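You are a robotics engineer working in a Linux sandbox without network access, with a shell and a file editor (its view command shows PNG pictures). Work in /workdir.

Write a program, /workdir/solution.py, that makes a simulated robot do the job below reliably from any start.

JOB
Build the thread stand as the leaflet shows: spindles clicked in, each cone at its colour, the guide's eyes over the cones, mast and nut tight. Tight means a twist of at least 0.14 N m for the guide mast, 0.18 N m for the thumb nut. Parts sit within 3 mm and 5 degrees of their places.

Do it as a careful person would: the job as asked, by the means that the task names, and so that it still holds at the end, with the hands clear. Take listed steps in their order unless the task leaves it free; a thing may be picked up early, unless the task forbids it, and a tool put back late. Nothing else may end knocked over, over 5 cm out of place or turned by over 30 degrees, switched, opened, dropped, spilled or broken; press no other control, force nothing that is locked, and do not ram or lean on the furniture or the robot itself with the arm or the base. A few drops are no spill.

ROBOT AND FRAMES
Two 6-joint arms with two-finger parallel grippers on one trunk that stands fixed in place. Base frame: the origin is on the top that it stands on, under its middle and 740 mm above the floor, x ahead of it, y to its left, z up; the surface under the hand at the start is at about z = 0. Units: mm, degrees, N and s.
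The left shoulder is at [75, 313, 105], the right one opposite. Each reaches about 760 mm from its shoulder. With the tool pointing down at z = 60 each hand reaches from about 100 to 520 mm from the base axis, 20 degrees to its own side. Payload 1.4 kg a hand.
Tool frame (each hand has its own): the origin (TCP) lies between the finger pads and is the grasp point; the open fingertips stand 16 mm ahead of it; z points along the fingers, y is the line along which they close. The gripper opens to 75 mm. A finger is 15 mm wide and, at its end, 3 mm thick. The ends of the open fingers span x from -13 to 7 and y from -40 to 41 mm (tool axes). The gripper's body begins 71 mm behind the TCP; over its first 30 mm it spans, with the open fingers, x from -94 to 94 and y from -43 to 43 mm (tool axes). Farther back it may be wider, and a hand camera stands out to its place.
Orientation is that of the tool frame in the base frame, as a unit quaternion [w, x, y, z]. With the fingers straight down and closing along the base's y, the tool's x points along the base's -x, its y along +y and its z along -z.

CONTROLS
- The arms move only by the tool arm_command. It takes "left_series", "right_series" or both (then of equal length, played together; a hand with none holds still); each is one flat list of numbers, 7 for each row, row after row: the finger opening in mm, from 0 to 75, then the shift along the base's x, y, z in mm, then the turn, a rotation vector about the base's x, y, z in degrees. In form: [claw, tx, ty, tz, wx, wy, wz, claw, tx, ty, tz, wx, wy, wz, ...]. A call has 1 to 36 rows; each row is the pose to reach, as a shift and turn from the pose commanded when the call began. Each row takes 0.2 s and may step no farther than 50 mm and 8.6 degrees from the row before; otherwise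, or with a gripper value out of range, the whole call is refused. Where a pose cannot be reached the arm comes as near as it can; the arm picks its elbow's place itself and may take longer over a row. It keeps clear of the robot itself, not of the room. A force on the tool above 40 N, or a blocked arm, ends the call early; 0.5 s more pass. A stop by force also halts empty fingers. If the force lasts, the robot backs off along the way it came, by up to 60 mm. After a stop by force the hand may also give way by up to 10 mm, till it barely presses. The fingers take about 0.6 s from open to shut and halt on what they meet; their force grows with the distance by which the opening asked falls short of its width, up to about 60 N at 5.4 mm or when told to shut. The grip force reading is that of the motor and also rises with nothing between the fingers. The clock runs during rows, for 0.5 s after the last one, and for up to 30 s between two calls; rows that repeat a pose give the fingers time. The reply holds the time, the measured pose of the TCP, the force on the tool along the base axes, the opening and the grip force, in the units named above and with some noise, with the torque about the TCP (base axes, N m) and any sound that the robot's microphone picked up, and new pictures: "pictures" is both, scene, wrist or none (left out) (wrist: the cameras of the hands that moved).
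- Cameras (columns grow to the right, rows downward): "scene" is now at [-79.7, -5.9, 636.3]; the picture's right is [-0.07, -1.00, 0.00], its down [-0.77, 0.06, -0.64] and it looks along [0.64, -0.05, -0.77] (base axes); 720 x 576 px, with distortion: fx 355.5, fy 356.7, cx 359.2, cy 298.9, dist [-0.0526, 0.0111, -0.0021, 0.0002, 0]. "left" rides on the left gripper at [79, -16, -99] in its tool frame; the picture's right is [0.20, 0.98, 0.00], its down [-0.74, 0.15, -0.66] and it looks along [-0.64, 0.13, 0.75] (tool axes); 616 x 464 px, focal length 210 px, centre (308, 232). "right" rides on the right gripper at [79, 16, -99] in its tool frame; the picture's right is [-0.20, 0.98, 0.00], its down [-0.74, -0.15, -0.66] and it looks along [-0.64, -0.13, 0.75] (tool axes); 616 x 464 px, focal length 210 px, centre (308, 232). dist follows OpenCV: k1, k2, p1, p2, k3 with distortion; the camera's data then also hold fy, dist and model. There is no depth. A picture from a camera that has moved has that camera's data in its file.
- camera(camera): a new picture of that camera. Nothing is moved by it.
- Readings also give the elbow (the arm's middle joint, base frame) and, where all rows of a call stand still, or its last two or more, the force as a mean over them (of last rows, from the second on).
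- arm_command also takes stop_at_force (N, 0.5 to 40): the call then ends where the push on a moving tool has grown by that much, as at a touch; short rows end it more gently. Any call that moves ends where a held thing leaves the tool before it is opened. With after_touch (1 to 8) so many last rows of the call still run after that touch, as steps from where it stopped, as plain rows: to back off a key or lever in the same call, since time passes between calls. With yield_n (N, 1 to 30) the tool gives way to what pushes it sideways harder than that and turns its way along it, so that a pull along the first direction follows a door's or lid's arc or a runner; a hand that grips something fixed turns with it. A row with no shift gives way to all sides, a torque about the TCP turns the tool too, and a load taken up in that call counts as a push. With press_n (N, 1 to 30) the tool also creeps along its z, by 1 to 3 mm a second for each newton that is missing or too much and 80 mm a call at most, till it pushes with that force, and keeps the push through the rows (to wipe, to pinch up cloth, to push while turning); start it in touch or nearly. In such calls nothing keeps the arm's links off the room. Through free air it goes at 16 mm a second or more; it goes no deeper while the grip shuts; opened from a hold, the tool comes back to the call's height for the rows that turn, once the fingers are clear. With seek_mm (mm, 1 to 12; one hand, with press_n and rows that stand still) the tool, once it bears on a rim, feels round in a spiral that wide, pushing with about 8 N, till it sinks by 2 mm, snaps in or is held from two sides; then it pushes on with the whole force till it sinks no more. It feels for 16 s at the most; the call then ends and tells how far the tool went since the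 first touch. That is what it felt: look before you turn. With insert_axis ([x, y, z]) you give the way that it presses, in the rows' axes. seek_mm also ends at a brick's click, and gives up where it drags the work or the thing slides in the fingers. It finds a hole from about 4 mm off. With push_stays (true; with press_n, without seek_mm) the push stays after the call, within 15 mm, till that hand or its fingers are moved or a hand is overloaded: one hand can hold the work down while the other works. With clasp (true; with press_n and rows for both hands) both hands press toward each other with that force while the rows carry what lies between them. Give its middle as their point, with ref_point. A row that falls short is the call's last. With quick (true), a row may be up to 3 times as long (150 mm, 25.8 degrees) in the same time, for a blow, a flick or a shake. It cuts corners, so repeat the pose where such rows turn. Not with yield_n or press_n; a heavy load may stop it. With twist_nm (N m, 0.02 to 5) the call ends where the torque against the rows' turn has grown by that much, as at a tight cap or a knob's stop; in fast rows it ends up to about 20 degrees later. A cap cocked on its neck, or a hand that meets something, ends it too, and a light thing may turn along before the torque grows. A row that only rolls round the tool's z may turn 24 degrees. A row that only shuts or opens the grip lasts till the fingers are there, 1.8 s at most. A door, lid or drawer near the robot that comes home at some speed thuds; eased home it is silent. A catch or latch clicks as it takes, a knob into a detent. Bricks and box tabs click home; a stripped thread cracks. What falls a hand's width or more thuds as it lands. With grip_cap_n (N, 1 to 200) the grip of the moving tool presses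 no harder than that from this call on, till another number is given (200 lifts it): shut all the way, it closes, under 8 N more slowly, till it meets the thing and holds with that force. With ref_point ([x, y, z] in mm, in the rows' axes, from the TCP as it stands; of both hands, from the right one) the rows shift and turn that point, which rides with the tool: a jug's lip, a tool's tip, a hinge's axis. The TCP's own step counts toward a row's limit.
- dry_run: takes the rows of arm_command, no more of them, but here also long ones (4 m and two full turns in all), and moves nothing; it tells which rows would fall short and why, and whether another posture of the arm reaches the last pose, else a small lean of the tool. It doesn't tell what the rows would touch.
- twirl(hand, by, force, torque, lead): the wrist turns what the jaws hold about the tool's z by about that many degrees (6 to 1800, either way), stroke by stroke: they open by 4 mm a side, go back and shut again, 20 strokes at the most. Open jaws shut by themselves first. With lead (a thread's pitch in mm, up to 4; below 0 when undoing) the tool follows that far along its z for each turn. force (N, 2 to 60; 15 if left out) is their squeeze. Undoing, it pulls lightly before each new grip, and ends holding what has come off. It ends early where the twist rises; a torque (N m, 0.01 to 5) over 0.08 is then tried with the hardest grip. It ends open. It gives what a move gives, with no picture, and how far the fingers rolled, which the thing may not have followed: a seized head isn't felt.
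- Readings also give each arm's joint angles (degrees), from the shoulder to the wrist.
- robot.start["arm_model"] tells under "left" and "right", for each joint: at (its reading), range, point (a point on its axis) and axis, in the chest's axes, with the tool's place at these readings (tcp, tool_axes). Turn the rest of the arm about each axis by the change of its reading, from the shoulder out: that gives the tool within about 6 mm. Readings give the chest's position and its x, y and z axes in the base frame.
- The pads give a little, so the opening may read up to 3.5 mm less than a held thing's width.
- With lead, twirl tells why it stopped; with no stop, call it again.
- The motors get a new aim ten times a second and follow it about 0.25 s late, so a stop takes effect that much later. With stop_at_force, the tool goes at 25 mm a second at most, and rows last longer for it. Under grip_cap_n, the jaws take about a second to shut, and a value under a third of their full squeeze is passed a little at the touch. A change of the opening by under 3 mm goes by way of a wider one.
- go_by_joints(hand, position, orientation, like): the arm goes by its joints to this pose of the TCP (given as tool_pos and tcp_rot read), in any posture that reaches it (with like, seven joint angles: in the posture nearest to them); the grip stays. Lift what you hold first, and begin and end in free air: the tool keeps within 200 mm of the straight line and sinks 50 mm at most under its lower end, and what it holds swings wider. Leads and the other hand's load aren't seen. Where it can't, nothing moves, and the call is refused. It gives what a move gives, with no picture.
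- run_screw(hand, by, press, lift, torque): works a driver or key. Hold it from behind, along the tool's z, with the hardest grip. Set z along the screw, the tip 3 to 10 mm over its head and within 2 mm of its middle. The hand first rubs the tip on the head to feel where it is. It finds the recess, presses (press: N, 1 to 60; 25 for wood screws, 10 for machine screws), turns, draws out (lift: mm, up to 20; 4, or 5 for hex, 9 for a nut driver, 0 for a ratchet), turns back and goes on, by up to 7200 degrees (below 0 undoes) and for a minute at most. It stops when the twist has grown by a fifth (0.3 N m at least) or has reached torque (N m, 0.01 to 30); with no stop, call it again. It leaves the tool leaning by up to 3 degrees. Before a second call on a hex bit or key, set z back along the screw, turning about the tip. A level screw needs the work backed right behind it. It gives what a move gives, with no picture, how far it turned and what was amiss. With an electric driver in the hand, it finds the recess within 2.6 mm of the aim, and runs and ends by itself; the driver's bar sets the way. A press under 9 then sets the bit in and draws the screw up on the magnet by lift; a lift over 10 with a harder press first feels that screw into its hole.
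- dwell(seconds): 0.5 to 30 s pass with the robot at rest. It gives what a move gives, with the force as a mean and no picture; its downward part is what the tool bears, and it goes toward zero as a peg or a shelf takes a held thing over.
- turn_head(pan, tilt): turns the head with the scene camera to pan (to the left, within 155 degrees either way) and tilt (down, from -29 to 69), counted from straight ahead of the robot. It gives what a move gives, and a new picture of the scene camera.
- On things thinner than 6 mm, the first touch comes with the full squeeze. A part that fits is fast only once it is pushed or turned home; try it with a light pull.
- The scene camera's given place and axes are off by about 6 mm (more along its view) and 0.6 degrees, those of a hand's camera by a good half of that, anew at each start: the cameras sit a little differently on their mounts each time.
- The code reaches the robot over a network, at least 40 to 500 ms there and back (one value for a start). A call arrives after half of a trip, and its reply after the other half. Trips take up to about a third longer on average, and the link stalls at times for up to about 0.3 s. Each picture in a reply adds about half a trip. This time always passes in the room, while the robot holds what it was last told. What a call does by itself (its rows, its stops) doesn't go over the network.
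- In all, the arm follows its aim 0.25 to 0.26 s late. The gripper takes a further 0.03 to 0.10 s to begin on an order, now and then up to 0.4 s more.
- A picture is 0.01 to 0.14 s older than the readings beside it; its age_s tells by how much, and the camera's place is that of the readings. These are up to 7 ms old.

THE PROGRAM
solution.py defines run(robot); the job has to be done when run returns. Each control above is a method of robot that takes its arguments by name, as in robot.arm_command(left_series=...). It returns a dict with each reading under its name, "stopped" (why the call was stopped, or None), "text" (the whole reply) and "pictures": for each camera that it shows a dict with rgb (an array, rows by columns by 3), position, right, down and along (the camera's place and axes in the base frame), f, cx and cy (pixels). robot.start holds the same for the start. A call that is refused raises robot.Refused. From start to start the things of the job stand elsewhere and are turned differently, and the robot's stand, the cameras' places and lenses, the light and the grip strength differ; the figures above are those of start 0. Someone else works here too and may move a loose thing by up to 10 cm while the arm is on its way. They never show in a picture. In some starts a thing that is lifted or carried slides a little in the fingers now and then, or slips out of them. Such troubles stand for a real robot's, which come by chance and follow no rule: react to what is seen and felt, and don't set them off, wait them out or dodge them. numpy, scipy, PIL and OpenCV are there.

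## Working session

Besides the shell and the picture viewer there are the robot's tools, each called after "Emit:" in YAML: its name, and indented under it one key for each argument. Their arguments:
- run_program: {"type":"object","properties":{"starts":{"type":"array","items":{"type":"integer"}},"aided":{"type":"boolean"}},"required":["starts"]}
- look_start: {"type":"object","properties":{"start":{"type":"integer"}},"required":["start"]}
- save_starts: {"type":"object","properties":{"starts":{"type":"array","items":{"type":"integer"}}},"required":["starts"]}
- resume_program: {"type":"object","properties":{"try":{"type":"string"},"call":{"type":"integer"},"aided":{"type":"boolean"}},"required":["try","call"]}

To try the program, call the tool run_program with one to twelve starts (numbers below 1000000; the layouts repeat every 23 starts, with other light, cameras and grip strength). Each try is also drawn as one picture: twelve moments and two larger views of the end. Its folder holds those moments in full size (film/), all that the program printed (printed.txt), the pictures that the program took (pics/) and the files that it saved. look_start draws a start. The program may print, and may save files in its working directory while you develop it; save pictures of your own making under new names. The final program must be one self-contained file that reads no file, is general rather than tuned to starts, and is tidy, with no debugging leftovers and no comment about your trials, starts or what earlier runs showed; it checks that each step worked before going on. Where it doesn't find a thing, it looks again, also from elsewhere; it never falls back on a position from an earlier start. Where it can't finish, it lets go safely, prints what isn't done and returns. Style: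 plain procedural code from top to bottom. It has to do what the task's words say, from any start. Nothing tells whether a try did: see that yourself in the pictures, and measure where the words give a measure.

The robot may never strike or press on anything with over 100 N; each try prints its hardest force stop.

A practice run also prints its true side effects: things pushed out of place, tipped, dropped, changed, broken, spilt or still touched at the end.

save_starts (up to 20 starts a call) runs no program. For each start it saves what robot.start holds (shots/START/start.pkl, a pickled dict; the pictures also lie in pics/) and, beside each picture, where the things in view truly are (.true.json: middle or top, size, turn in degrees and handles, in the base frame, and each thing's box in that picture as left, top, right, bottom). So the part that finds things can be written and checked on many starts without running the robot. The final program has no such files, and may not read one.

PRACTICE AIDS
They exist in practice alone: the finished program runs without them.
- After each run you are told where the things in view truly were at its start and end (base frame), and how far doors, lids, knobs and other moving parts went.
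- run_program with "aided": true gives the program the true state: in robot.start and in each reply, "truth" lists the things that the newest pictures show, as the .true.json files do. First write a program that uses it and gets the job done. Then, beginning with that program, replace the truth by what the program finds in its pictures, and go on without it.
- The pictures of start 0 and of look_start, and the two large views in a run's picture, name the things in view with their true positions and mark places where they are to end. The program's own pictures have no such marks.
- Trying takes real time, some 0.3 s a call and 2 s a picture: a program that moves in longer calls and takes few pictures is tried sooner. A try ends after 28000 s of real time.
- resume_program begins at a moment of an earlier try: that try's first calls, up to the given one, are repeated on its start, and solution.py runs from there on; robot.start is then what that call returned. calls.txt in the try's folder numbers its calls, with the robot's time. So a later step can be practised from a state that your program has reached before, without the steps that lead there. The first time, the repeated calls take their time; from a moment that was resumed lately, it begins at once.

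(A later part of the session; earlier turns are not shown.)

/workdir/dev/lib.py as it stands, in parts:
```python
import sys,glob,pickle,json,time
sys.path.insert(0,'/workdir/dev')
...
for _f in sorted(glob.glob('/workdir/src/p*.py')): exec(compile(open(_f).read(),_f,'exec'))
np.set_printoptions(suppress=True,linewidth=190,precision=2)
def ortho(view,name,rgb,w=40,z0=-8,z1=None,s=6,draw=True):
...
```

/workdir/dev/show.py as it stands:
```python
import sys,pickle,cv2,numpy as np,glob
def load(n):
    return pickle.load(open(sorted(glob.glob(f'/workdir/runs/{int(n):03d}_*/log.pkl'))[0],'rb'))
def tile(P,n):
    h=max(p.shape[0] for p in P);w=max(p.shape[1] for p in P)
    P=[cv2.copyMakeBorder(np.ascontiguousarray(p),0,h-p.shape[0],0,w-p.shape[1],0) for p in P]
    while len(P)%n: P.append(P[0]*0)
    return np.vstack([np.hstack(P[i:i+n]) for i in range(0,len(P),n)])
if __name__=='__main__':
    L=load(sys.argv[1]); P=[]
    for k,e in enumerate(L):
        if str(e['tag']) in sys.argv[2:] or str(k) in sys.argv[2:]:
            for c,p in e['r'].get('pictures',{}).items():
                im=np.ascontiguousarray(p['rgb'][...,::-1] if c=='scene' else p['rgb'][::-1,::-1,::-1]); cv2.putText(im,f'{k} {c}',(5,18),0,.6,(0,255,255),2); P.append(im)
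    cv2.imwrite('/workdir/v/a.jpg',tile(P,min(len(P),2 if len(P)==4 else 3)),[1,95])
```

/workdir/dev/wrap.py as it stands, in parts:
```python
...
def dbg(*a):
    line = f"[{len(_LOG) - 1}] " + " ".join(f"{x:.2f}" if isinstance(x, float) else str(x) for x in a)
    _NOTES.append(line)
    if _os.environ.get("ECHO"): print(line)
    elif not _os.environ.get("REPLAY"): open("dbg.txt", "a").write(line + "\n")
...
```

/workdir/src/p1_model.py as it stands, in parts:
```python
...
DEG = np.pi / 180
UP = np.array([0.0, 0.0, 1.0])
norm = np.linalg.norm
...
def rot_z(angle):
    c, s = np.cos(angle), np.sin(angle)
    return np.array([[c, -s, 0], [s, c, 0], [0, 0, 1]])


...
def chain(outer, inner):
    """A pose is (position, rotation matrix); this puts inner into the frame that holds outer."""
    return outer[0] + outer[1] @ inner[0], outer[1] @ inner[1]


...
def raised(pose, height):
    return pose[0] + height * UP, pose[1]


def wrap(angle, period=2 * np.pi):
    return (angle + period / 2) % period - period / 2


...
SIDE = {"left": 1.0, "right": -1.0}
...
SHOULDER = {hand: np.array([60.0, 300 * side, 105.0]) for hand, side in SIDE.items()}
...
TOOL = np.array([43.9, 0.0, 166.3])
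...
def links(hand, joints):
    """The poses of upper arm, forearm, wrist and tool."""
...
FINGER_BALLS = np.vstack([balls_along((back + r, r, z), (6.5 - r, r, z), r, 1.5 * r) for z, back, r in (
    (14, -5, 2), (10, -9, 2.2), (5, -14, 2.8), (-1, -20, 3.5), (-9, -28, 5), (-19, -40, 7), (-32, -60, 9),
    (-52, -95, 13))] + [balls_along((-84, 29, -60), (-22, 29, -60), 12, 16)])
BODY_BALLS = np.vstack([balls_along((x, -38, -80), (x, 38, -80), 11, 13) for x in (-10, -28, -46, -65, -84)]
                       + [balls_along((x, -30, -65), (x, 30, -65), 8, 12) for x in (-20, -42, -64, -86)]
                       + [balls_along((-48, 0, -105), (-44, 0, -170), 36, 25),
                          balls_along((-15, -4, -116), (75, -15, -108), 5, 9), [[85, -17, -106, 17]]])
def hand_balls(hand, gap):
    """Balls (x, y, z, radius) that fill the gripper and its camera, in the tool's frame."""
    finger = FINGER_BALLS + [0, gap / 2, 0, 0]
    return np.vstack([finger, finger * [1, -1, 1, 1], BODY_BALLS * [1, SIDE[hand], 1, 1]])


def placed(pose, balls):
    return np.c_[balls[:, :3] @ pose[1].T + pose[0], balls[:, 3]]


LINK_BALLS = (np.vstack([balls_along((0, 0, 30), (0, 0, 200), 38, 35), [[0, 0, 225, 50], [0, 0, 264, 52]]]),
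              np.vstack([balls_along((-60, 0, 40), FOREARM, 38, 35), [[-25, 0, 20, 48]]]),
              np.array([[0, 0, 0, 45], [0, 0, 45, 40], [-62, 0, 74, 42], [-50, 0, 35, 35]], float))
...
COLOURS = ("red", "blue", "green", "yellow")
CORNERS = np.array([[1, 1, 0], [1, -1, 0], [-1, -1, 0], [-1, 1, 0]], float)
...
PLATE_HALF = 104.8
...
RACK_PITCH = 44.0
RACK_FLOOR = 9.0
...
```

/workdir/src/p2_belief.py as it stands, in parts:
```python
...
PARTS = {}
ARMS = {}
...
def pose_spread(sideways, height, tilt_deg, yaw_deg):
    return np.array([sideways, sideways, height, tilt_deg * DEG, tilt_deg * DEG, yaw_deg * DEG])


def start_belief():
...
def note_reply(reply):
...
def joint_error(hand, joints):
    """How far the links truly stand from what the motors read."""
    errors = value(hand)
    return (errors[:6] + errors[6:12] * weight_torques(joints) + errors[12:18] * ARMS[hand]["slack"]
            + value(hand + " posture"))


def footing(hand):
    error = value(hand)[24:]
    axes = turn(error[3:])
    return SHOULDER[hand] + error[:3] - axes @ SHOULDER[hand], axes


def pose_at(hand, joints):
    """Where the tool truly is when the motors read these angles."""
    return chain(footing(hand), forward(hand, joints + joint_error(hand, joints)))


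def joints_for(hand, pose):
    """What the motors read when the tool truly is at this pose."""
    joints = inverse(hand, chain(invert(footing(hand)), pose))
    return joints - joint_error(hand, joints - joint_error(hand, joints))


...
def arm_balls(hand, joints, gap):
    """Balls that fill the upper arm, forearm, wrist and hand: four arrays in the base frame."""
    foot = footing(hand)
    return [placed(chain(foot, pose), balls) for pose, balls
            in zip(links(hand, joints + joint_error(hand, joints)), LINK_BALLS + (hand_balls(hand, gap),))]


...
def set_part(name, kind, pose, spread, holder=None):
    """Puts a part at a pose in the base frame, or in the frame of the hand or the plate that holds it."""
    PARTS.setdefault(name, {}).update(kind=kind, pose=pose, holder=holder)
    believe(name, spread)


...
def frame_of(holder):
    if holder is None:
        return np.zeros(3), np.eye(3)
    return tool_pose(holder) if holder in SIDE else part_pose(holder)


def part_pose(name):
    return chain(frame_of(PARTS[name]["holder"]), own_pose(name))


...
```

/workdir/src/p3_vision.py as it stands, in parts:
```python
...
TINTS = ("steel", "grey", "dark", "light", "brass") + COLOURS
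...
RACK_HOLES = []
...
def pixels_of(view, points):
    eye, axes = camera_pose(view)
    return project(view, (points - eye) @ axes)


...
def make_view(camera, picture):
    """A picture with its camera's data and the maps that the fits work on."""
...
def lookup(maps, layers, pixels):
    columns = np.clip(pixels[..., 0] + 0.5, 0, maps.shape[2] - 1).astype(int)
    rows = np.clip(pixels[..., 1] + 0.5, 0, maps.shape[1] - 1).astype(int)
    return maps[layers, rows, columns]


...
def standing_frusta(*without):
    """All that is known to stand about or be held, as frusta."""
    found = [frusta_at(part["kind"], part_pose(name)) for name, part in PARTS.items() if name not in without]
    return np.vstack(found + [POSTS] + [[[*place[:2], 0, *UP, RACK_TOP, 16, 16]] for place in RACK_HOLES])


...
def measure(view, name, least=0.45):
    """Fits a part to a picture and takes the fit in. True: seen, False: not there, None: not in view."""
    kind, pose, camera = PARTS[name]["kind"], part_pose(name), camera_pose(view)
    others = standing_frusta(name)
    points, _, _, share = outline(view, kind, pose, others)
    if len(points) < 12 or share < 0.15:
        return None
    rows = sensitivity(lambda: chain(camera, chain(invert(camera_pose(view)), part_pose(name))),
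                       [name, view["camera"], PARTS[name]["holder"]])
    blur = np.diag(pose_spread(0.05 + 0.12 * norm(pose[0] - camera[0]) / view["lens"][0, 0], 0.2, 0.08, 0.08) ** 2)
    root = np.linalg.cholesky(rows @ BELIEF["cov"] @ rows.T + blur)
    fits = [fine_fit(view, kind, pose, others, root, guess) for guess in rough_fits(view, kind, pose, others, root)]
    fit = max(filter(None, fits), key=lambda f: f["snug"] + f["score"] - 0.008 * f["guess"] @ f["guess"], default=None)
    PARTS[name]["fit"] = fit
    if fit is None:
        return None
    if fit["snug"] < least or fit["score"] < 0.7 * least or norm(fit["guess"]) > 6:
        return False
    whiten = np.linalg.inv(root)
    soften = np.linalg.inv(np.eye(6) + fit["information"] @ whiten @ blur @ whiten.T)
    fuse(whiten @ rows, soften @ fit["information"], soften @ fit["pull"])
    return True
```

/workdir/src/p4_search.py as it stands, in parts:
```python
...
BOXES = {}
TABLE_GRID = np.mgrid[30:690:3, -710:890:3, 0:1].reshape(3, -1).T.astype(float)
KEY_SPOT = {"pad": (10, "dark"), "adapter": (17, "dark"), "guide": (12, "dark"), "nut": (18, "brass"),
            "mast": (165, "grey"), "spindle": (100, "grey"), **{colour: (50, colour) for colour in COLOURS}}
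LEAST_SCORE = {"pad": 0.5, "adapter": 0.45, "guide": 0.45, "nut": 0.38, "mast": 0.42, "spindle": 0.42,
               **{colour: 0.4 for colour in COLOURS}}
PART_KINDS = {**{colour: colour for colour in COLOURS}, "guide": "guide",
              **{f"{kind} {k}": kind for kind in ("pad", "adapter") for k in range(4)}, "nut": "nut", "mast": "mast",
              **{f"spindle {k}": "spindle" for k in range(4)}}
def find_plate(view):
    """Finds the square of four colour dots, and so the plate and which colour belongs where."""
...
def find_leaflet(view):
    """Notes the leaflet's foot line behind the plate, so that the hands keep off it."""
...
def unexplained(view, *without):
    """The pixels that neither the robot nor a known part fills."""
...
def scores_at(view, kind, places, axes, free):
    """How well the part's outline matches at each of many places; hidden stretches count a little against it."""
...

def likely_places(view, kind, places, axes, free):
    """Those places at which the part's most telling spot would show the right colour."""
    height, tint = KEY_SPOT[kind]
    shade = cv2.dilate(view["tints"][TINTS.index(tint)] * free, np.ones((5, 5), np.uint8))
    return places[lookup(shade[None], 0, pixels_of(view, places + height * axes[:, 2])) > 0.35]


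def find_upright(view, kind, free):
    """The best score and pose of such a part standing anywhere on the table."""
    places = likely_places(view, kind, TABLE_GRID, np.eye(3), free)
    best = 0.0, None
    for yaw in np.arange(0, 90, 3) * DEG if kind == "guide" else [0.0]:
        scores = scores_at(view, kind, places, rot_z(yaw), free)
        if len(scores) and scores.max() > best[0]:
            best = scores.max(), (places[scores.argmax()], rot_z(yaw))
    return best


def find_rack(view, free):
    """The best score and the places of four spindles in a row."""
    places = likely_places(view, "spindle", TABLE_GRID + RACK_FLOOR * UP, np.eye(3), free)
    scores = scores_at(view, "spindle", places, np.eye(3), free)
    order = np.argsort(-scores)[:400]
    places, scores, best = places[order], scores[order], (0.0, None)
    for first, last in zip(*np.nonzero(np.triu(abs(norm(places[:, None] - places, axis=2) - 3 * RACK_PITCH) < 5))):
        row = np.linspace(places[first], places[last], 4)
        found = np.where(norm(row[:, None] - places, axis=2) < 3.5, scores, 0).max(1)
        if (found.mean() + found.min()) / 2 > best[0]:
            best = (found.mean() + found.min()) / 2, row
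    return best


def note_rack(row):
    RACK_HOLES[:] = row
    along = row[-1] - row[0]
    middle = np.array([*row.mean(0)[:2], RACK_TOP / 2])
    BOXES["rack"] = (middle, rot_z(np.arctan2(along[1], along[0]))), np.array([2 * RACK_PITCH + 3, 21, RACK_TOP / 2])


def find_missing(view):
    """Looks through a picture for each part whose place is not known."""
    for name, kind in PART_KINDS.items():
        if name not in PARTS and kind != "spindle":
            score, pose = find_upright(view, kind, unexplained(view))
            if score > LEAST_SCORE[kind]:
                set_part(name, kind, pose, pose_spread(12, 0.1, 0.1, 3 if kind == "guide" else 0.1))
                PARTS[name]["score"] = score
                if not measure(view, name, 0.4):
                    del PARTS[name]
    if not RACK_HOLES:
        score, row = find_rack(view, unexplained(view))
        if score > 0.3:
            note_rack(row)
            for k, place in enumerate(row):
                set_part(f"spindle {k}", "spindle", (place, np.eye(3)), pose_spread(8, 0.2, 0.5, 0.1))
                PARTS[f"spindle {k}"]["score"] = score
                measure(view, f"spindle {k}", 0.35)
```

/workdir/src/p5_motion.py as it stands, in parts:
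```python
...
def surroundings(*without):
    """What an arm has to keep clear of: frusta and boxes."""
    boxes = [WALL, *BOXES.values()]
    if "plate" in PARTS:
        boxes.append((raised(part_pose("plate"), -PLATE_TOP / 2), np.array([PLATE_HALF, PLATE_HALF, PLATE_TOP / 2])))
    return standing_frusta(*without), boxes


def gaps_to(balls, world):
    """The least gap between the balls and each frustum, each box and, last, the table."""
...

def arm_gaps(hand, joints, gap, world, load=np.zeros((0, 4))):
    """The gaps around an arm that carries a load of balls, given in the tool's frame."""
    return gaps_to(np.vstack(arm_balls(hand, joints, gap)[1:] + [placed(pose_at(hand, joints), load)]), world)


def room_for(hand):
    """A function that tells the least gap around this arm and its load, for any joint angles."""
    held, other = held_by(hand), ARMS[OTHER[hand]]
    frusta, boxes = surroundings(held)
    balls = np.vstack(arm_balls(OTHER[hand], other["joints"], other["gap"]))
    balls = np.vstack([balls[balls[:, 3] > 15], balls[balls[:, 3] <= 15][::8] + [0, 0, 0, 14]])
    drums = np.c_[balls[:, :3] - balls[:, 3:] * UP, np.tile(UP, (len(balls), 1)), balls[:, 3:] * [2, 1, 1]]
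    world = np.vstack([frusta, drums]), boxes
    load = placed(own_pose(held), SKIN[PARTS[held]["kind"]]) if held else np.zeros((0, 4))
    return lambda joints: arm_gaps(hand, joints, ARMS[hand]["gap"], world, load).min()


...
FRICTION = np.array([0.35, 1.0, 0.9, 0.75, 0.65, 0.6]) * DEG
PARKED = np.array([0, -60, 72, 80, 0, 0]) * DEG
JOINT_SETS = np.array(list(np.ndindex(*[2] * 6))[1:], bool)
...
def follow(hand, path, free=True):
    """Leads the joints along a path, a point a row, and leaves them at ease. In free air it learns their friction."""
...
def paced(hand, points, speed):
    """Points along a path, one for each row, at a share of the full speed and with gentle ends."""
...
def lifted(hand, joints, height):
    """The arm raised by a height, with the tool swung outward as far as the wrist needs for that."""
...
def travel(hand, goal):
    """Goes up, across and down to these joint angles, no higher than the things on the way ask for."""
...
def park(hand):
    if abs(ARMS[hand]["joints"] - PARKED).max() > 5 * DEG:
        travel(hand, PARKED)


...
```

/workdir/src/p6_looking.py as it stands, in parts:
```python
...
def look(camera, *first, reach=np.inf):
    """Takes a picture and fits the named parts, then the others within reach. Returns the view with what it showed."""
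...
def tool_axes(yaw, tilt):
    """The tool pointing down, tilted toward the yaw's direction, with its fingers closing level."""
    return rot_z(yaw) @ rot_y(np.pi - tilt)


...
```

View /workdir/v/a.jpg

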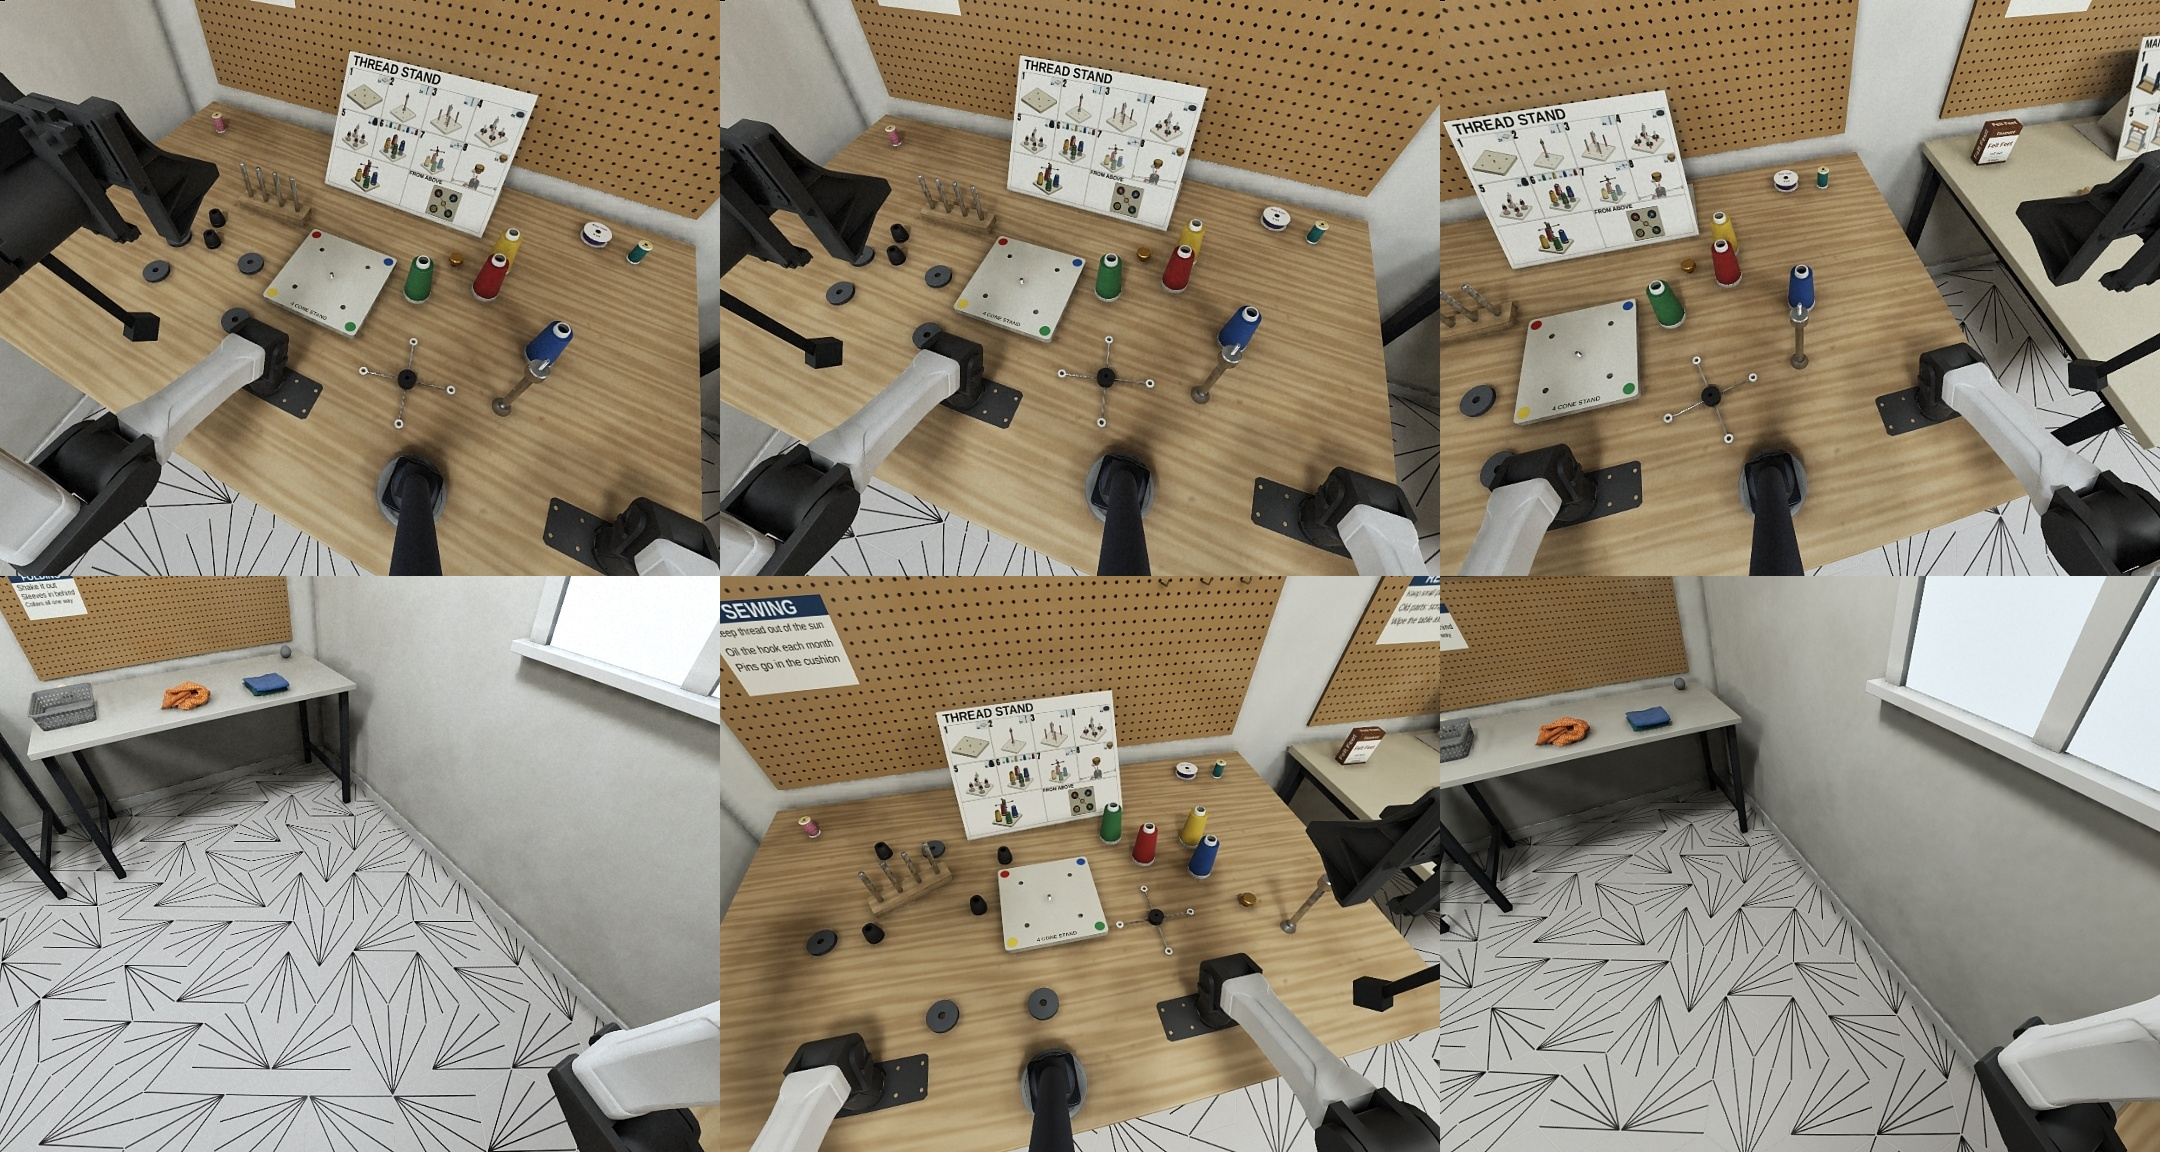

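```bash
cd /workdir; python3 - <<'E'
import re
def sub(f,a,b):
    s=open(f).read(); assert a in s,(f,a); open(f,'w').write(s.replace(a,b))
sub('src/p5_motion.py','PARKED = np.array([0, -60, 72, 80, 0, 0]) * DEG','PARKED = {hand: np.array([135 * side, 30, 45, 80, 0, 0]) * DEG for hand, side in SIDE.items()}')
sub('src/p5_motion.py','''    if abs(ARMS[hand]["joints"] - PARKED).max() > 5 * DEG:
        travel(hand, PARKED)
''','''    if abs(ARMS[hand]["joints"] - PARKED[hand]).max() > 5 * DEG:
        travel(hand, PARKED[hand])


def park_high(hand):
    """Parks an arm by a way that passes over anything that may stand on the table."""
    joints, folded = ARMS[hand]["joints"], np.array([-12, 78, 72, 0, 0]) * DEG
    corners = [lifted(hand, joints, height) for height in range(0, 181, 30)]
    corners += [np.r_[joints[0], folded], np.r_[0.8 * PARKED[hand][0], folded], PARKED[hand]]
    follow(hand, paced(hand, np.vstack([np.linspace(a, b, 6) for a, b in zip(corners, corners[1:])]), 1.0))
''')
sub('src/p1_model.py','''    """Balls (x, y, z, radius) that fill the gripper and its camera, in the tool's frame."""
    finger = FINGER_BALLS + [0, gap / 2, 0, 0]
    return np.vstack([finger, finger * [1, -1, 1, 1], BODY_BALLS * [1, SIDE[hand], 1, 1]])''','''    """Balls (x, y, z, radius) in the tool's frame: those of the gripper's body and camera, and those of its fingers."""
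    finger = FINGER_BALLS + [0, gap / 2, 0, 0]
    return BODY_BALLS * [1, SIDE[hand], 1, 1], np.vstack([finger, finger * [1, -1, 1, 1]])''')
sub('src/p2_belief.py','LINK_BALLS + (hand_balls(hand, gap),))]','LINK_BALLS + hand_balls(hand, gap))]')
sub('src/p2_belief.py','Balls that fill the upper arm, forearm, wrist and hand: four arrays','Balls that fill the upper arm, forearm, wrist, gripper and fingers: five arrays')
sub('src/p5_motion.py','''def arm_gaps(hand, joints, gap, world, load=np.zeros((0, 4))):
    """The gaps around an arm that carries a load of balls, given in the tool's frame."""
    return gaps_to(np.vstack(arm_balls(hand, joints, gap)[1:] + [placed(pose_at(hand, joints), load)]), world)


''','')
sub('src/p5_motion.py','''    return lambda joints: arm_gaps(hand, joints, ARMS[hand]["gap"], world, load).min()''','''    return lambda joints: gaps_to(np.vstack(arm_balls(hand, joints, ARMS[hand]["gap"])[1:]
                                            + [placed(pose_at(hand, joints), load)]), world).min()''')
E
cat > dev/ed.py <<'E'
def sub(f,a,b):
    import glob
    f=glob.glob(f'/workdir/src/{f}*')[0] if '/' not in f else f
    s=open(f).read(); assert s.count(a)==1,(f,s.count(a),a); open(f,'w').write(s.replace(a,b))
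def setfn(f,name,text):
    import glob,re
    f=glob.glob(f'/workdir/src/{f}*')[0]; s=open(f).read()
    m=re.search(r'^def '+name+r'\(.*?(?=\n\n\n|\Z)',s,re.S|re.M); assert m,name
    open(f,'w').write(s[:m.start()]+text.strip('\n')+s[m.end():] if text else s[:m.start()]+s[m.end()+3:])
E
cat > src/p7_planning.py <<'E'
# ------------------------------------------------------------------ choosing how to hold a part

GRIPS = {
    "mast": dict(height=155, width=28, opening=54, depth=4, rise=60, tilt=45),
    "spindle": dict(height=84, width=12, opening=32, depth=6, rise=50, tilt=25),
    "pad": dict(height=8, width=55.6, opening=75, depth=0, rise=35, tilt=30),
    "adapter": dict(height=9, width=35, opening=58, depth=0, rise=50, tilt=30),
    "guide": dict(height=10, width=30, opening=52, depth=1, rise=35, tilt=35),
    "nut": dict(height=18, width=30, opening=54, depth=2, rise=40, tilt=45),
    **{colour: dict(height=80, width=43, opening=68, depth=4, rise=55, tilt=35) for colour in COLOURS},
}
TILTS = np.arange(-20, 81, 10) * DEG
SPINS = np.arange(0, 360, 15) * DEG
QUARTERS = np.arange(4) * np.pi / 2


def spun(pose, angle):
    return pose[0], pose[1] @ rot_z(angle)


def grip_pose(kind, tilt, spin):
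    """The tool's pose in the frame of a part that it grips."""
    axes, grip = tool_axes(spin, tilt), GRIPS[kind]
    return grip["height"] * UP - axes @ [1.5 - 0.7 * grip["depth"], 0, 11.5 - grip["depth"]], axes


def stance_cost(hand, pose, opening, rise, world):
    """How awkward and tight a tool pose is, with the way straight up from it; infinite where it won't do."""
    stops = [joints_for(hand, raised(pose, height)) for height in (rise, 0)]
    margin = min(map(joint_margin, stops))
    palm = pose[0] - pose[1] @ TOOL - SHOULDER[hand]
    if margin < 1.5 * DEG or norm(palm[:2]) < 70 or abs(stops[1][0]) > 115 * DEG:
        return np.inf
    balls = [arm_balls(hand, joints, opening) for joints in np.linspace(*stops, int(rise / 70) + 2)]
    body = gaps_to(np.vstack([group for groups in balls for group in groups[1:4]]), world)
    if body.min() < 4:
        return np.inf
    fingers = gaps_to(np.vstack([groups[4] for groups in balls]), world)
    if fingers.min() < -2 or fingers[:len(world[0])].min() < 0.5:
        return np.inf
    return (8 * np.exp(-body / 8).sum() + 4 * np.exp(-fingers[:len(world[0])] / 4).sum() + 3 * np.exp(-margin / (6 * DEG))
            + 0.4 * (stops[1][4] ** 2 + stops[1][5] ** 2))


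def pick_costs(hand, name, tilt, world):
    """The cost of gripping a part at this tilt, for each spin around its axis."""
    kind, pose = PARTS[name]["kind"], part_pose(name)
    spins = SPINS[abs(wrap(SPINS, np.pi / 2)) < 20 * DEG] if kind == "guide" else SPINS
    return {spin: stance_cost(hand, chain(pose, grip_pose(kind, tilt, spin)), GRIPS[kind]["opening"],
                              GRIPS[kind]["rise"], world) for spin in spins}


def place_costs(hand, kind, grip, seat, world):
    """The cost of setting a part that is so gripped on a seat, for each spin that the part may have there."""
    return {spin: stance_cost(hand, chain(spun(seat_pose(seat), spin), grip), GRIPS[kind]["width"] + 14,
                              max(seat["depth"] + 15, GRIPS[kind]["rise"] - 10), world)
            for spin in (QUARTERS if kind == "guide" else SPINS)}


def seat_pose(seat):
    """A seat names what it is on, its pose there, and the depth by which a part slides into or over it."""
    return chain(frame_of(seat["on"]), seat["pose"])


def best_grip(names, seat):
    """The cheapest way to bring one of these like parts to a seat: cost, name, hand and grip."""
    kind, best = PARTS[names[0]]["kind"], (np.inf, None, None, None)
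    worlds = {name: surroundings(name) for name in names}
    for hand in sorted(SIDE, key=lambda hand: norm(part_pose(names[0])[0] - SHOULDER[hand])):
        for tilt in sorted(TILTS, key=lambda tilt: abs(tilt / DEG - GRIPS[kind]["tilt"])):
            liking, placing = ((tilt / DEG - GRIPS[kind]["tilt"]) / 30) ** 2, None
            for name in names if liking < best[0] else ():
                costs = pick_costs(hand, name, tilt, worlds[name])
                for spin in sorted(costs, key=costs.get)[:6 if kind == "guide" else 1]:
                    grip = grip_pose(kind, tilt, spin)
                    if liking + costs[spin] < best[0]:
                        if placing is None or kind == "guide":
                            placing = min(place_costs(hand, kind, grip, seat, worlds[name]).values())
                        if liking + costs[spin] + placing < best[0]:
                            best = liking + costs[spin] + placing, name, hand, grip
    return best


E
cd dev; cat > t7.py <<'E'
exec(open('lib.py').read())
L=pickle.load(open('lay.pkl','rb'))
I=np.eye(3)
for i in map(int,sys.argv[1:]):
    P,B,R=L[i]; start_belief(); BOXES.clear(); RACK_HOLES.clear(); BOXES.update(B); RACK_HOLES[:]=R
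    for h in SIDE: ARMS[h].update(joints=PARKED[h])
    for n,(k,p) in P.items(): set_part(n,k,p,pose_spread(1,1,1,1))
    if 'mast' not in PARTS or i==4: set_part('mast','mast',(np.array([200,P['plate'][1][0][1]-400,0.]),I),pose_spread(1,1,1,1))
    order=np.argsort([-norm(P['plate'][1][0]+56*c-SHOULDER['left']) for c in CORNERS])
    steps=[('mast',[0,0,0],13)]+[(k,56*CORNERS[c]+z*UP,d) for k,z,d in (('spindle',-12,12),('pad',0,94),('adapter',10,84)) for c in order]+[(COLOURS[c],56*CORNERS[c]+10*UP,84) for c in (0,1,3,2)]+[('guide',[0,0,165],26),('nut',[0,0,181],10)]
    o=[];t0=time.time()
    for k,p,d in steps:
        names=[n for n in PARTS if PARTS[n]['kind']==k and PARTS[n]['holder'] is None]
        seat=dict(on='plate',pose=(np.array(p,float),I),depth=d)
        if not names: set_part(f'x{len(PARTS)}',k,seat['pose'],pose_spread(1,1,1,1),'plate'); continue
        c,n,h,g=best_grip(names,seat)
        o.append(f"{k[:2]}:{h[0].upper()}{np.arctan2(-g[1][2,0],-g[1][2,2])/DEG:.0f}/{c:.1f}" if h else f'{k[:2]}:NONE')
        set_part(n or names[0],k,seat['pose'],pose_spread(1,1,1,1),'plate')
    print(i,*o,round(time.time()-t0))
E
export OMP_NUM_THREADS=1; python3 t7.py 0 4 7 13 & python3 t7.py 17 20 21 29; wait
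```

```text
Traceback (most recent call last):
Traceback (most recent call last):
  File "/workdir/dev/t7.py", line 16, in <module>
    c,n,h,g=best_grip(names,seat)
            ~~~~~~~~~^^^^^^^^^^^^
  File "/workdir/src/p7_planning.py", line 73, in best_grip
    costs = pick_costs(hand, name, tilt, worlds[name])
  File "/workdir/src/p7_planning.py", line 49, in pick_costs
    return {spin: stance_cost(hand, chain(pose, grip_pose(kind, tilt, spin)), GRIPS[kind]["opening"],
                  ~~~~~~~~~~~^^^^^^^^^^^^^^^^^^^^^^^^^^^^^^^^^^^^^^^^^^^^^^^^^^^^^^^^^^^^^^^^^^^^^^^^
  File "/workdir/src/p7_planning.py", line 38, in stance_cost
    fingers = gaps_to(np.vstack([groups[4] for groups in balls]), world)
                                 ~~~~~~^^^
IndexError: list index out of range
  File "/workdir/dev/t7.py", line 16, in <module>
    c,n,h,g=best_grip(names,seat)
            ~~~~~~~~~^^^^^^^^^^^^
  File "/workdir/src/p7_planning.py", line 73, in best_grip
    costs = pick_costs(hand, name, tilt, worlds[name])
  File "/workdir/src/p7_planning.py", line 49, in pick_costs
    return {spin: stance_cost(hand, chain(pose, grip_pose(kind, tilt, spin)), GRIPS[kind]["opening"],
                  ~~~~~~~~~~~^^^^^^^^^^^^^^^^^^^^^^^^^^^^^^^^^^^^^^^^^^^^^^^^^^^^^^^^^^^^^^^^^^^^^^^^
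                              GRIPS[kind]["rise"], world) for spin in spins}
                              ^^^^^^^^^^^^^^^^^^^^^^^^^^^
  File "/workdir/src/p7_planning.py", line 38, in stance_cost
    fingers = gaps_to(np.vstack([groups[4] for groups in balls]), world)
                                 ~~~~~~^^^
IndexError: list index out of range
```

```bash
cd /workdir/dev; python3 - <<'E'
from ed import *
setfn('p2','arm_balls','''
def arm_balls(hand, joints, gap):
    """Balls that fill the upper arm, forearm, wrist, gripper and fingers: five arrays in the base frame."""
    foot = footing(hand)
    poses = [chain(foot, pose) for pose in links(hand, joints + joint_error(hand, joints))]
    return [placed(pose, balls) for pose, balls in zip(poses + poses[3:], LINK_BALLS + hand_balls(hand, gap))]
''')
E
export OMP_NUM_THREADS=1; python3 t7.py 0 4 7 13 & python3 t7.py 17 20 21 29; wait
```

```text
0 ma:R40/0.6 sp:L20/2.3 sp:L50/1.9 sp:L50/1.8 sp:L40/0.4 pa:R-20/9.0 pa:L-20/6.3 pa:L-20/14.9 pa:L-20/10.5 ad:L40/18.8 ad:L-20/8.2 ad:L40/10.8 ad:L-20/9.1 re:L70/6.4 bl:R50/0.7 gr:R40/0.1 gu:L40/1.2 nu:R40/1.1 6
4 ma:L50/0.0 sp:L20/2.4 sp:L50/2.9 sp:L40/1.4 sp:L40/1.1 pa:NONE pa:L-20/6.2 ad:L0/13.8 re:L20/2.5 bl:R60/1.1 ye:L40/1.0 gr:R50/0.4 gu:L30/1.2 nu:L40/0.4 3
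7 ma:R40/0.2 sp:R50/1.8 sp:R40/0.7 sp:L50/1.3 sp:L40/0.4 pa:NONE pa:L-20/10.3 pa:L-20/20.6 ad:R40/11.3 ad:L40/11.2 ad:L-20/8.9 re:R30/3.1 bl:R50/0.9 ye:R50/0.7 gr:R40/0.1 gu:R30/1.4 nu:R30/2.8 5
13 ma:L40/0.1 sp:L20/2.7 sp:L20/2.0 sp:L40/2.6 sp:L40/1.6 pa:L-20/7.3 pa:L-20/7.4 ad:L-20/7.7 ad:L-20/9.1 ad:L40/12.5 re:L60/4.4 bl:R60/1.0 ye:L30/7.8 gr:R50/0.3 gu:L40/1.5 nu:L40/0.8 4
17 ma:R50/0.0 sp:L20/1.9 sp:L50/2.0 sp:L50/1.4 sp:L40/0.4 pa:NONE pa:L-20/5.7 pa:L-20/11.9 ad:L40/17.8 ad:L-20/8.0 ad:L40/10.7 re:NONE bl:R50/0.6 ye:R50/0.9 gr:R40/0.2 gu:L30/1.2 nu:L40/0.5 4
20 ma:L50/0.1 sp:L20/1.8 sp:L10/2.2 sp:L50/1.7 sp:L40/1.0 pa:L-20/6.9 pa:L-20/9.3 pa:NONE ad:L-20/9.1 ad:L-20/8.2 ad:L40/11.0 re:L50/1.9 bl:R50/0.5 ye:L50/0.9 gr:R40/0.2 gu:L30/1.1 nu:L40/0.4 4
21 ma:R40/0.1 sp:R50/1.5 sp:R50/0.9 sp:L50/1.5 sp:L40/0.4 pa:NONE pa:L-20/10.7 pa:L-20/7.4 pa:R-20/18.1 ad:R40/11.3 ad:R-20/8.9 ad:L-20/9.5 ad:L40/9.8 re:R30/3.0 gr:R40/0.1 gu:L40/1.2 6
29 ma:L50/0.1 sp:L10/1.5 sp:L10/1.7 sp:L10/1.6 sp:L40/1.5 pa:L-10/10.4 pa:L-20/7.2 pa:L-10/13.4 ad:L-10/9.5 ad:L-20/7.8 ad:L-10/10.1 ad:L-20/10.4 re:L50/1.3 bl:R50/0.5 ye:R50/1.2 gr:R40/0.2 gu:R40/1.7 nu:L40/0.5 6
```

```bash
cd /workdir/dev; python3 - <<'E'
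from ed import *
setfn('p4','likely_places','''
def vacant(places, *without):
    """Which places on the table are not taken by the plate, the leaflet, the robot or a known part."""
    free = abs((places - part_pose("plate")[0]) @ part_pose("plate")[1])[:, :2].max(1) > PLATE_HALF
    if "leaflet" in BOXES:
        (middle, axes), half = BOXES["leaflet"]
        local = (places - middle) @ axes
        free &= (local[:, 0] < -half[0] - 5) | (abs(local[:, 1]) > half[1] + local[:, 0])
    for row in standing_frusta(*without):
        if row[2] < 12 and row[5] > 0.9:
            free &= (places[:, 0] - row[0]) ** 2 + (places[:, 1] - row[1]) ** 2 > (row[7] + 10) ** 2
    return free


def likely_places(view, kind, places, axes, free):
    """Those places at which the part's most telling spot would show the right colour."""
    height, tint = KEY_SPOT[kind]
    shade = cv2.dilate(view["tints"][TINTS.index(tint)] * free, np.ones((5, 5), np.uint8))
    return places[lookup(shade[None], 0, pixels_of(view, places + height * axes[:, 2])) > 0.35]
''')
setfn('p4','find_upright','''
def find_upright(view, kind, free, places):
    """The best score and pose of such a part standing at one of these places."""
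    places = likely_places(view, kind, places, np.eye(3), free)
    best = 0.0, None
    for yaw in np.arange(0, 90, 3) * DEG if kind == "guide" else [0.0]:
        scores = scores_at(view, kind, places, rot_z(yaw), free)
        if len(scores) and scores.max() > best[0] - 0.1:
            close = (places[np.argsort(-scores)[:8], None] + FINE_GRID).reshape(-1, 3)
            scores = scores_at(view, kind, close, rot_z(yaw), free)
            if scores.max() > best[0]:
                best = scores.max(), (close[scores.argmax()], rot_z(yaw))
    return best
''')
setfn('p4','find_rack','''
def find_rack(view, free, places):
    """The best score and the places of four spindles in a row."""
    places = likely_places(view, "spindle", places + RACK_FLOOR * UP, np.eye(3), free)
    scores = scores_at(view, "spindle", places, np.eye(3), free)
    chart = np.zeros((1, 600, 300), np.float32)
    cells = (places[:, :2] + [0, 800]) / 3
    chart[0, cells[:, 1].round().astype(int), cells[:, 0].round().astype(int)] = scores
    chart[0] = 0.8 * cv2.dilate(chart[0], np.ones((3, 3), np.uint8)) + 0.2 * chart[0]
    places, best = places[np.argsort(-scores)[:300]], (0.0, None)
    for angle in np.arange(50, 131, 1.5) * DEG if len(places) else ():
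        for first in range(-3, 1):
            rows = places[:, None] + RACK_PITCH * np.arange(first, first + 4)[:, None] * rot_z(angle)[:, 0]
            found = np.sort(lookup(chart, 0, (rows[..., :2] + [0, 800]) / 3), 1) @ [0.3, 0.3, 0.2, 0.2]
            if found.max() > best[0]:
                best = found.max(), rows[found.argmax()]
    return best
''')
setfn('p4','find_missing','''
def missing():
    """The parts that were never found, or were not where they should be at the last look."""
    return [name for name in PART_KINDS if name not in PARTS or (PARTS[name]["misses"] and not PARTS[name]["holder"])]


def find_missing(view, names):
    """Looks through a picture for these parts."""
    for name in names:
        kind = PART_KINDS[name]
        if kind == "spindle" and RACK_HOLES:
            continue
        places = TABLE_GRID[vacant(TABLE_GRID, *missing())]
        free = ~view["hidden"] if kind in ("mast", "spindle") else unexplained(view, *missing())
        if kind == "spindle":
            score, row = find_rack(view, free, places) if name == "spindle 0" else (0, None)
            dbg("rack", score, row[0] if row is not None else None)
            if score > LEAST_SCORE[kind]:
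                note_rack(row)
                for k, place in enumerate(row):
                    set_part(f"spindle {k}", kind, (place, np.eye(3)), pose_spread(8, 0.2, 1.5, 0.1))
                    measure(view, f"spindle {k}", 0.35)
        else:
            score, pose = find_upright(view, kind, free, places)
            dbg("find", name, view["camera"], score, pose[0] if pose else None)
            if score > LEAST_SCORE[kind]:
                set_part(name, kind, pose, pose_spread(12, 0.1, 0.1, 3 if kind == "guide" else 0.1))
                measure(view, name, 0.4)
''')
sub('p4','KEY_SPOT =','FINE_GRID = np.mgrid[-2:3, -2:3, 0:1].reshape(3, -1).T\nKEY_SPOT =')
sub('p4','"spindle": 0.42,','"spindle": 0.33,')
sub('p2','update(kind=kind, pose=pose, holder=holder)','update(kind=kind, pose=pose, holder=holder, misses=0)')
sub('p3','''        return False
    whiten''','''        if share < 0.5:
            return None
        PARTS[name]["misses"] += 1
        return False
    PARTS[name]["misses"] = 0
    whiten''')
E
sed -i 's/^np.set_printoptions/def dbg(*a):\n    if os.environ.get("ECHO"): print(*a)\n    NOTES.append(a)\nNOTES=[]\nnp.set_printoptions/; s/^import sys,/import os,sys,/' lib.py
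cat > t5.py <<'E'
exec(open('lib.py').read())
for i in map(int,sys.argv[1:]):
    d=pickle.load(open(f'../shots/{i}/start.pkl','rb')); start_belief(); RACK_HOLES.clear(); BOXES.clear(); note_reply(d); t0=time.time(); NOTES.clear()
    v=make_view('scene',d['pictures']['scene'])
    if not find_plate(v): print(i,'no plate'); continue
    find_leaflet(v); find_missing(v,missing())
    print(i,len(missing()),[(n[1],round(n[3],2),n[4]) for n in NOTES if n[1] in('mast','nut')],[(round(float(n[1]),2),n[2]) for n in NOTES if n[0]=='rack'],round(time.time()-t0))
E
export OMP_NUM_THREADS=1; python3 t5.py 0 1 2 3 4 5 6 7 8 9 10 11 > /tmp/a & python3 t5.py 12 13 14 15 16 17 18 19 20 21 22 >/tmp/b; wait; cat /tmp/a /tmp/b | sed 's/np.float64//g; s/array//g; s/[()]//g'
```

```text
0 2 ['nut', 0.73, [ 247., -311.,    0.], 'mast', 0.37, [122., 319.,   0.]] [0.5, [499.46, 252.01,   9.  ]] 9
1 1 ['nut', 0.78, [ 296., -316.,    0.], 'mast', 0.38, [ 191., -416.,    0.]] [0.58, [571.33, 248.09,   9.  ]] 8
2 4 ['nut', 0.74, [ 328., -308.,    0.], 'mast', 0.37, [ 578., -235.,    0.]] [0.38, [316.83, 557.7 ,   9.  ]] 8
3 2 ['nut', 0.8, [ 252., -322.,    0.], 'mast', 0.34, [593., -86.,   0.]] [0.55, [509.5, 265.5,   9. ]] 8
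4 5 ['nut', 0.84, [467.,  78.,   0.], 'mast', 0.64, [198., -97.,   0.]] [0.57, [440.37, 462.16,   9.  ]] 6
5 1 ['nut', 0.75, [ 260., -273.,    0.], 'mast', 0.42, [116., 501.,   0.]] [0.51, [478.15, 262.01,   9.  ]] 8
6 2 ['nut', 0.72, [ 221., -184.,    0.], 'mast', 0.67, [ 150., -205.,    0.]] [0.56, [101.4 , 444.12,   9.  ]] 6
7 3 ['nut', 0.62, [ 179., -325.,    0.], 'mast', 0.4, [ 421., -399.,    0.]] [0.43, [448.08, 101.04,   9.  ]] 7
8 5 ['nut', 0.68, [ 157., -310.,    0.], 'mast', 0.35, [566., -75.,   0.]] [0.46, [438., 133.,   9.]] 7
9 1 ['nut', 0.0, None, 'mast', 0.74, [ 180., -533.,    0.]] [0.44, [479.19, 191.5 ,   9.  ]] 6
10 5 ['nut', 0.75, [ 247., -349.,    0.], 'mast', 0.31, [461., 127.,   0.]] [0.44, [433.35, 127.79,   9.  ]] 6
11 4 ['nut', 0.81, [ 418., -366.,    0.], 'mast', 0.72, [ 278., -555.,    0.]] [0.46, [383.73, 135.25,   9.  ]] 7
12 5 ['nut', 0.74, [ 192., -254.,    0.], 'mast', 0.33, [512., 239.,   0.]] [0.44, [423., 208.,   9.]] 8
13 3 ['nut', 0.71, [119., -12.,   0.], 'mast', 0.63, [ 105., -137.,    0.]] [0.63, [402.77, 510.  ,   9.  ]] 8
14 2 ['nut', 0.71, [ 335., -333.,    0.], 'mast', 0.35, [457., 347.,   0.]] [0.45, [415.54, 308.03,   9.  ]] 6
15 4 ['nut', 0.63, [ 92., -13.,   0.], 'mast', 0.62, [ 71., -78.,   0.]] [0.56, [471., 421.,   9.]] 8
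16 3 ['nut', 0.72, [ 238., -264.,    0.], 'mast', 0.34, [ 461., -136.,    0.]] [0.4, [457.26, 143.6 ,   9.  ]] 7
17 2 ['nut', 0.8, [ 310., -260.,    0.], 'mast', 0.56, [ 361., -332.,    0.]] [0.52, [461.16, 351.08,   9.  ]] 8
18 3 ['nut', 0.74, [ 191., -327.,    0.], 'mast', 0.35, [ 416., -407.,    0.]] [0.44, [378.31, 142.38,   9.  ]] 6
19 1 ['nut', 0.84, [ 301., -137.,    0.], 'mast', 0.68, [ 184., -169.,    0.]] [0.64, [449.5, 409.5,   9. ]] 7
20 2 ['nut', 0.72, [ 174., -109.,    0.], 'mast', 0.62, [ 109., -144.,    0.]] [0.53, [433.08, 350.04,   9.  ]] 6
21 3 ['nut', 0.11, [ 262., -385.,    0.], 'mast', 0.72, [ 178., -478.,    0.]] [0.54, [491.16, 108.08,   9.  ]] 7
22 0 ['nut', 0.74, [ 147., -143.,    0.], 'mast', 0.57, [ 311., -212.,    0.]] [0.47, [473.37, 369.16,   9.  ]] 7
```

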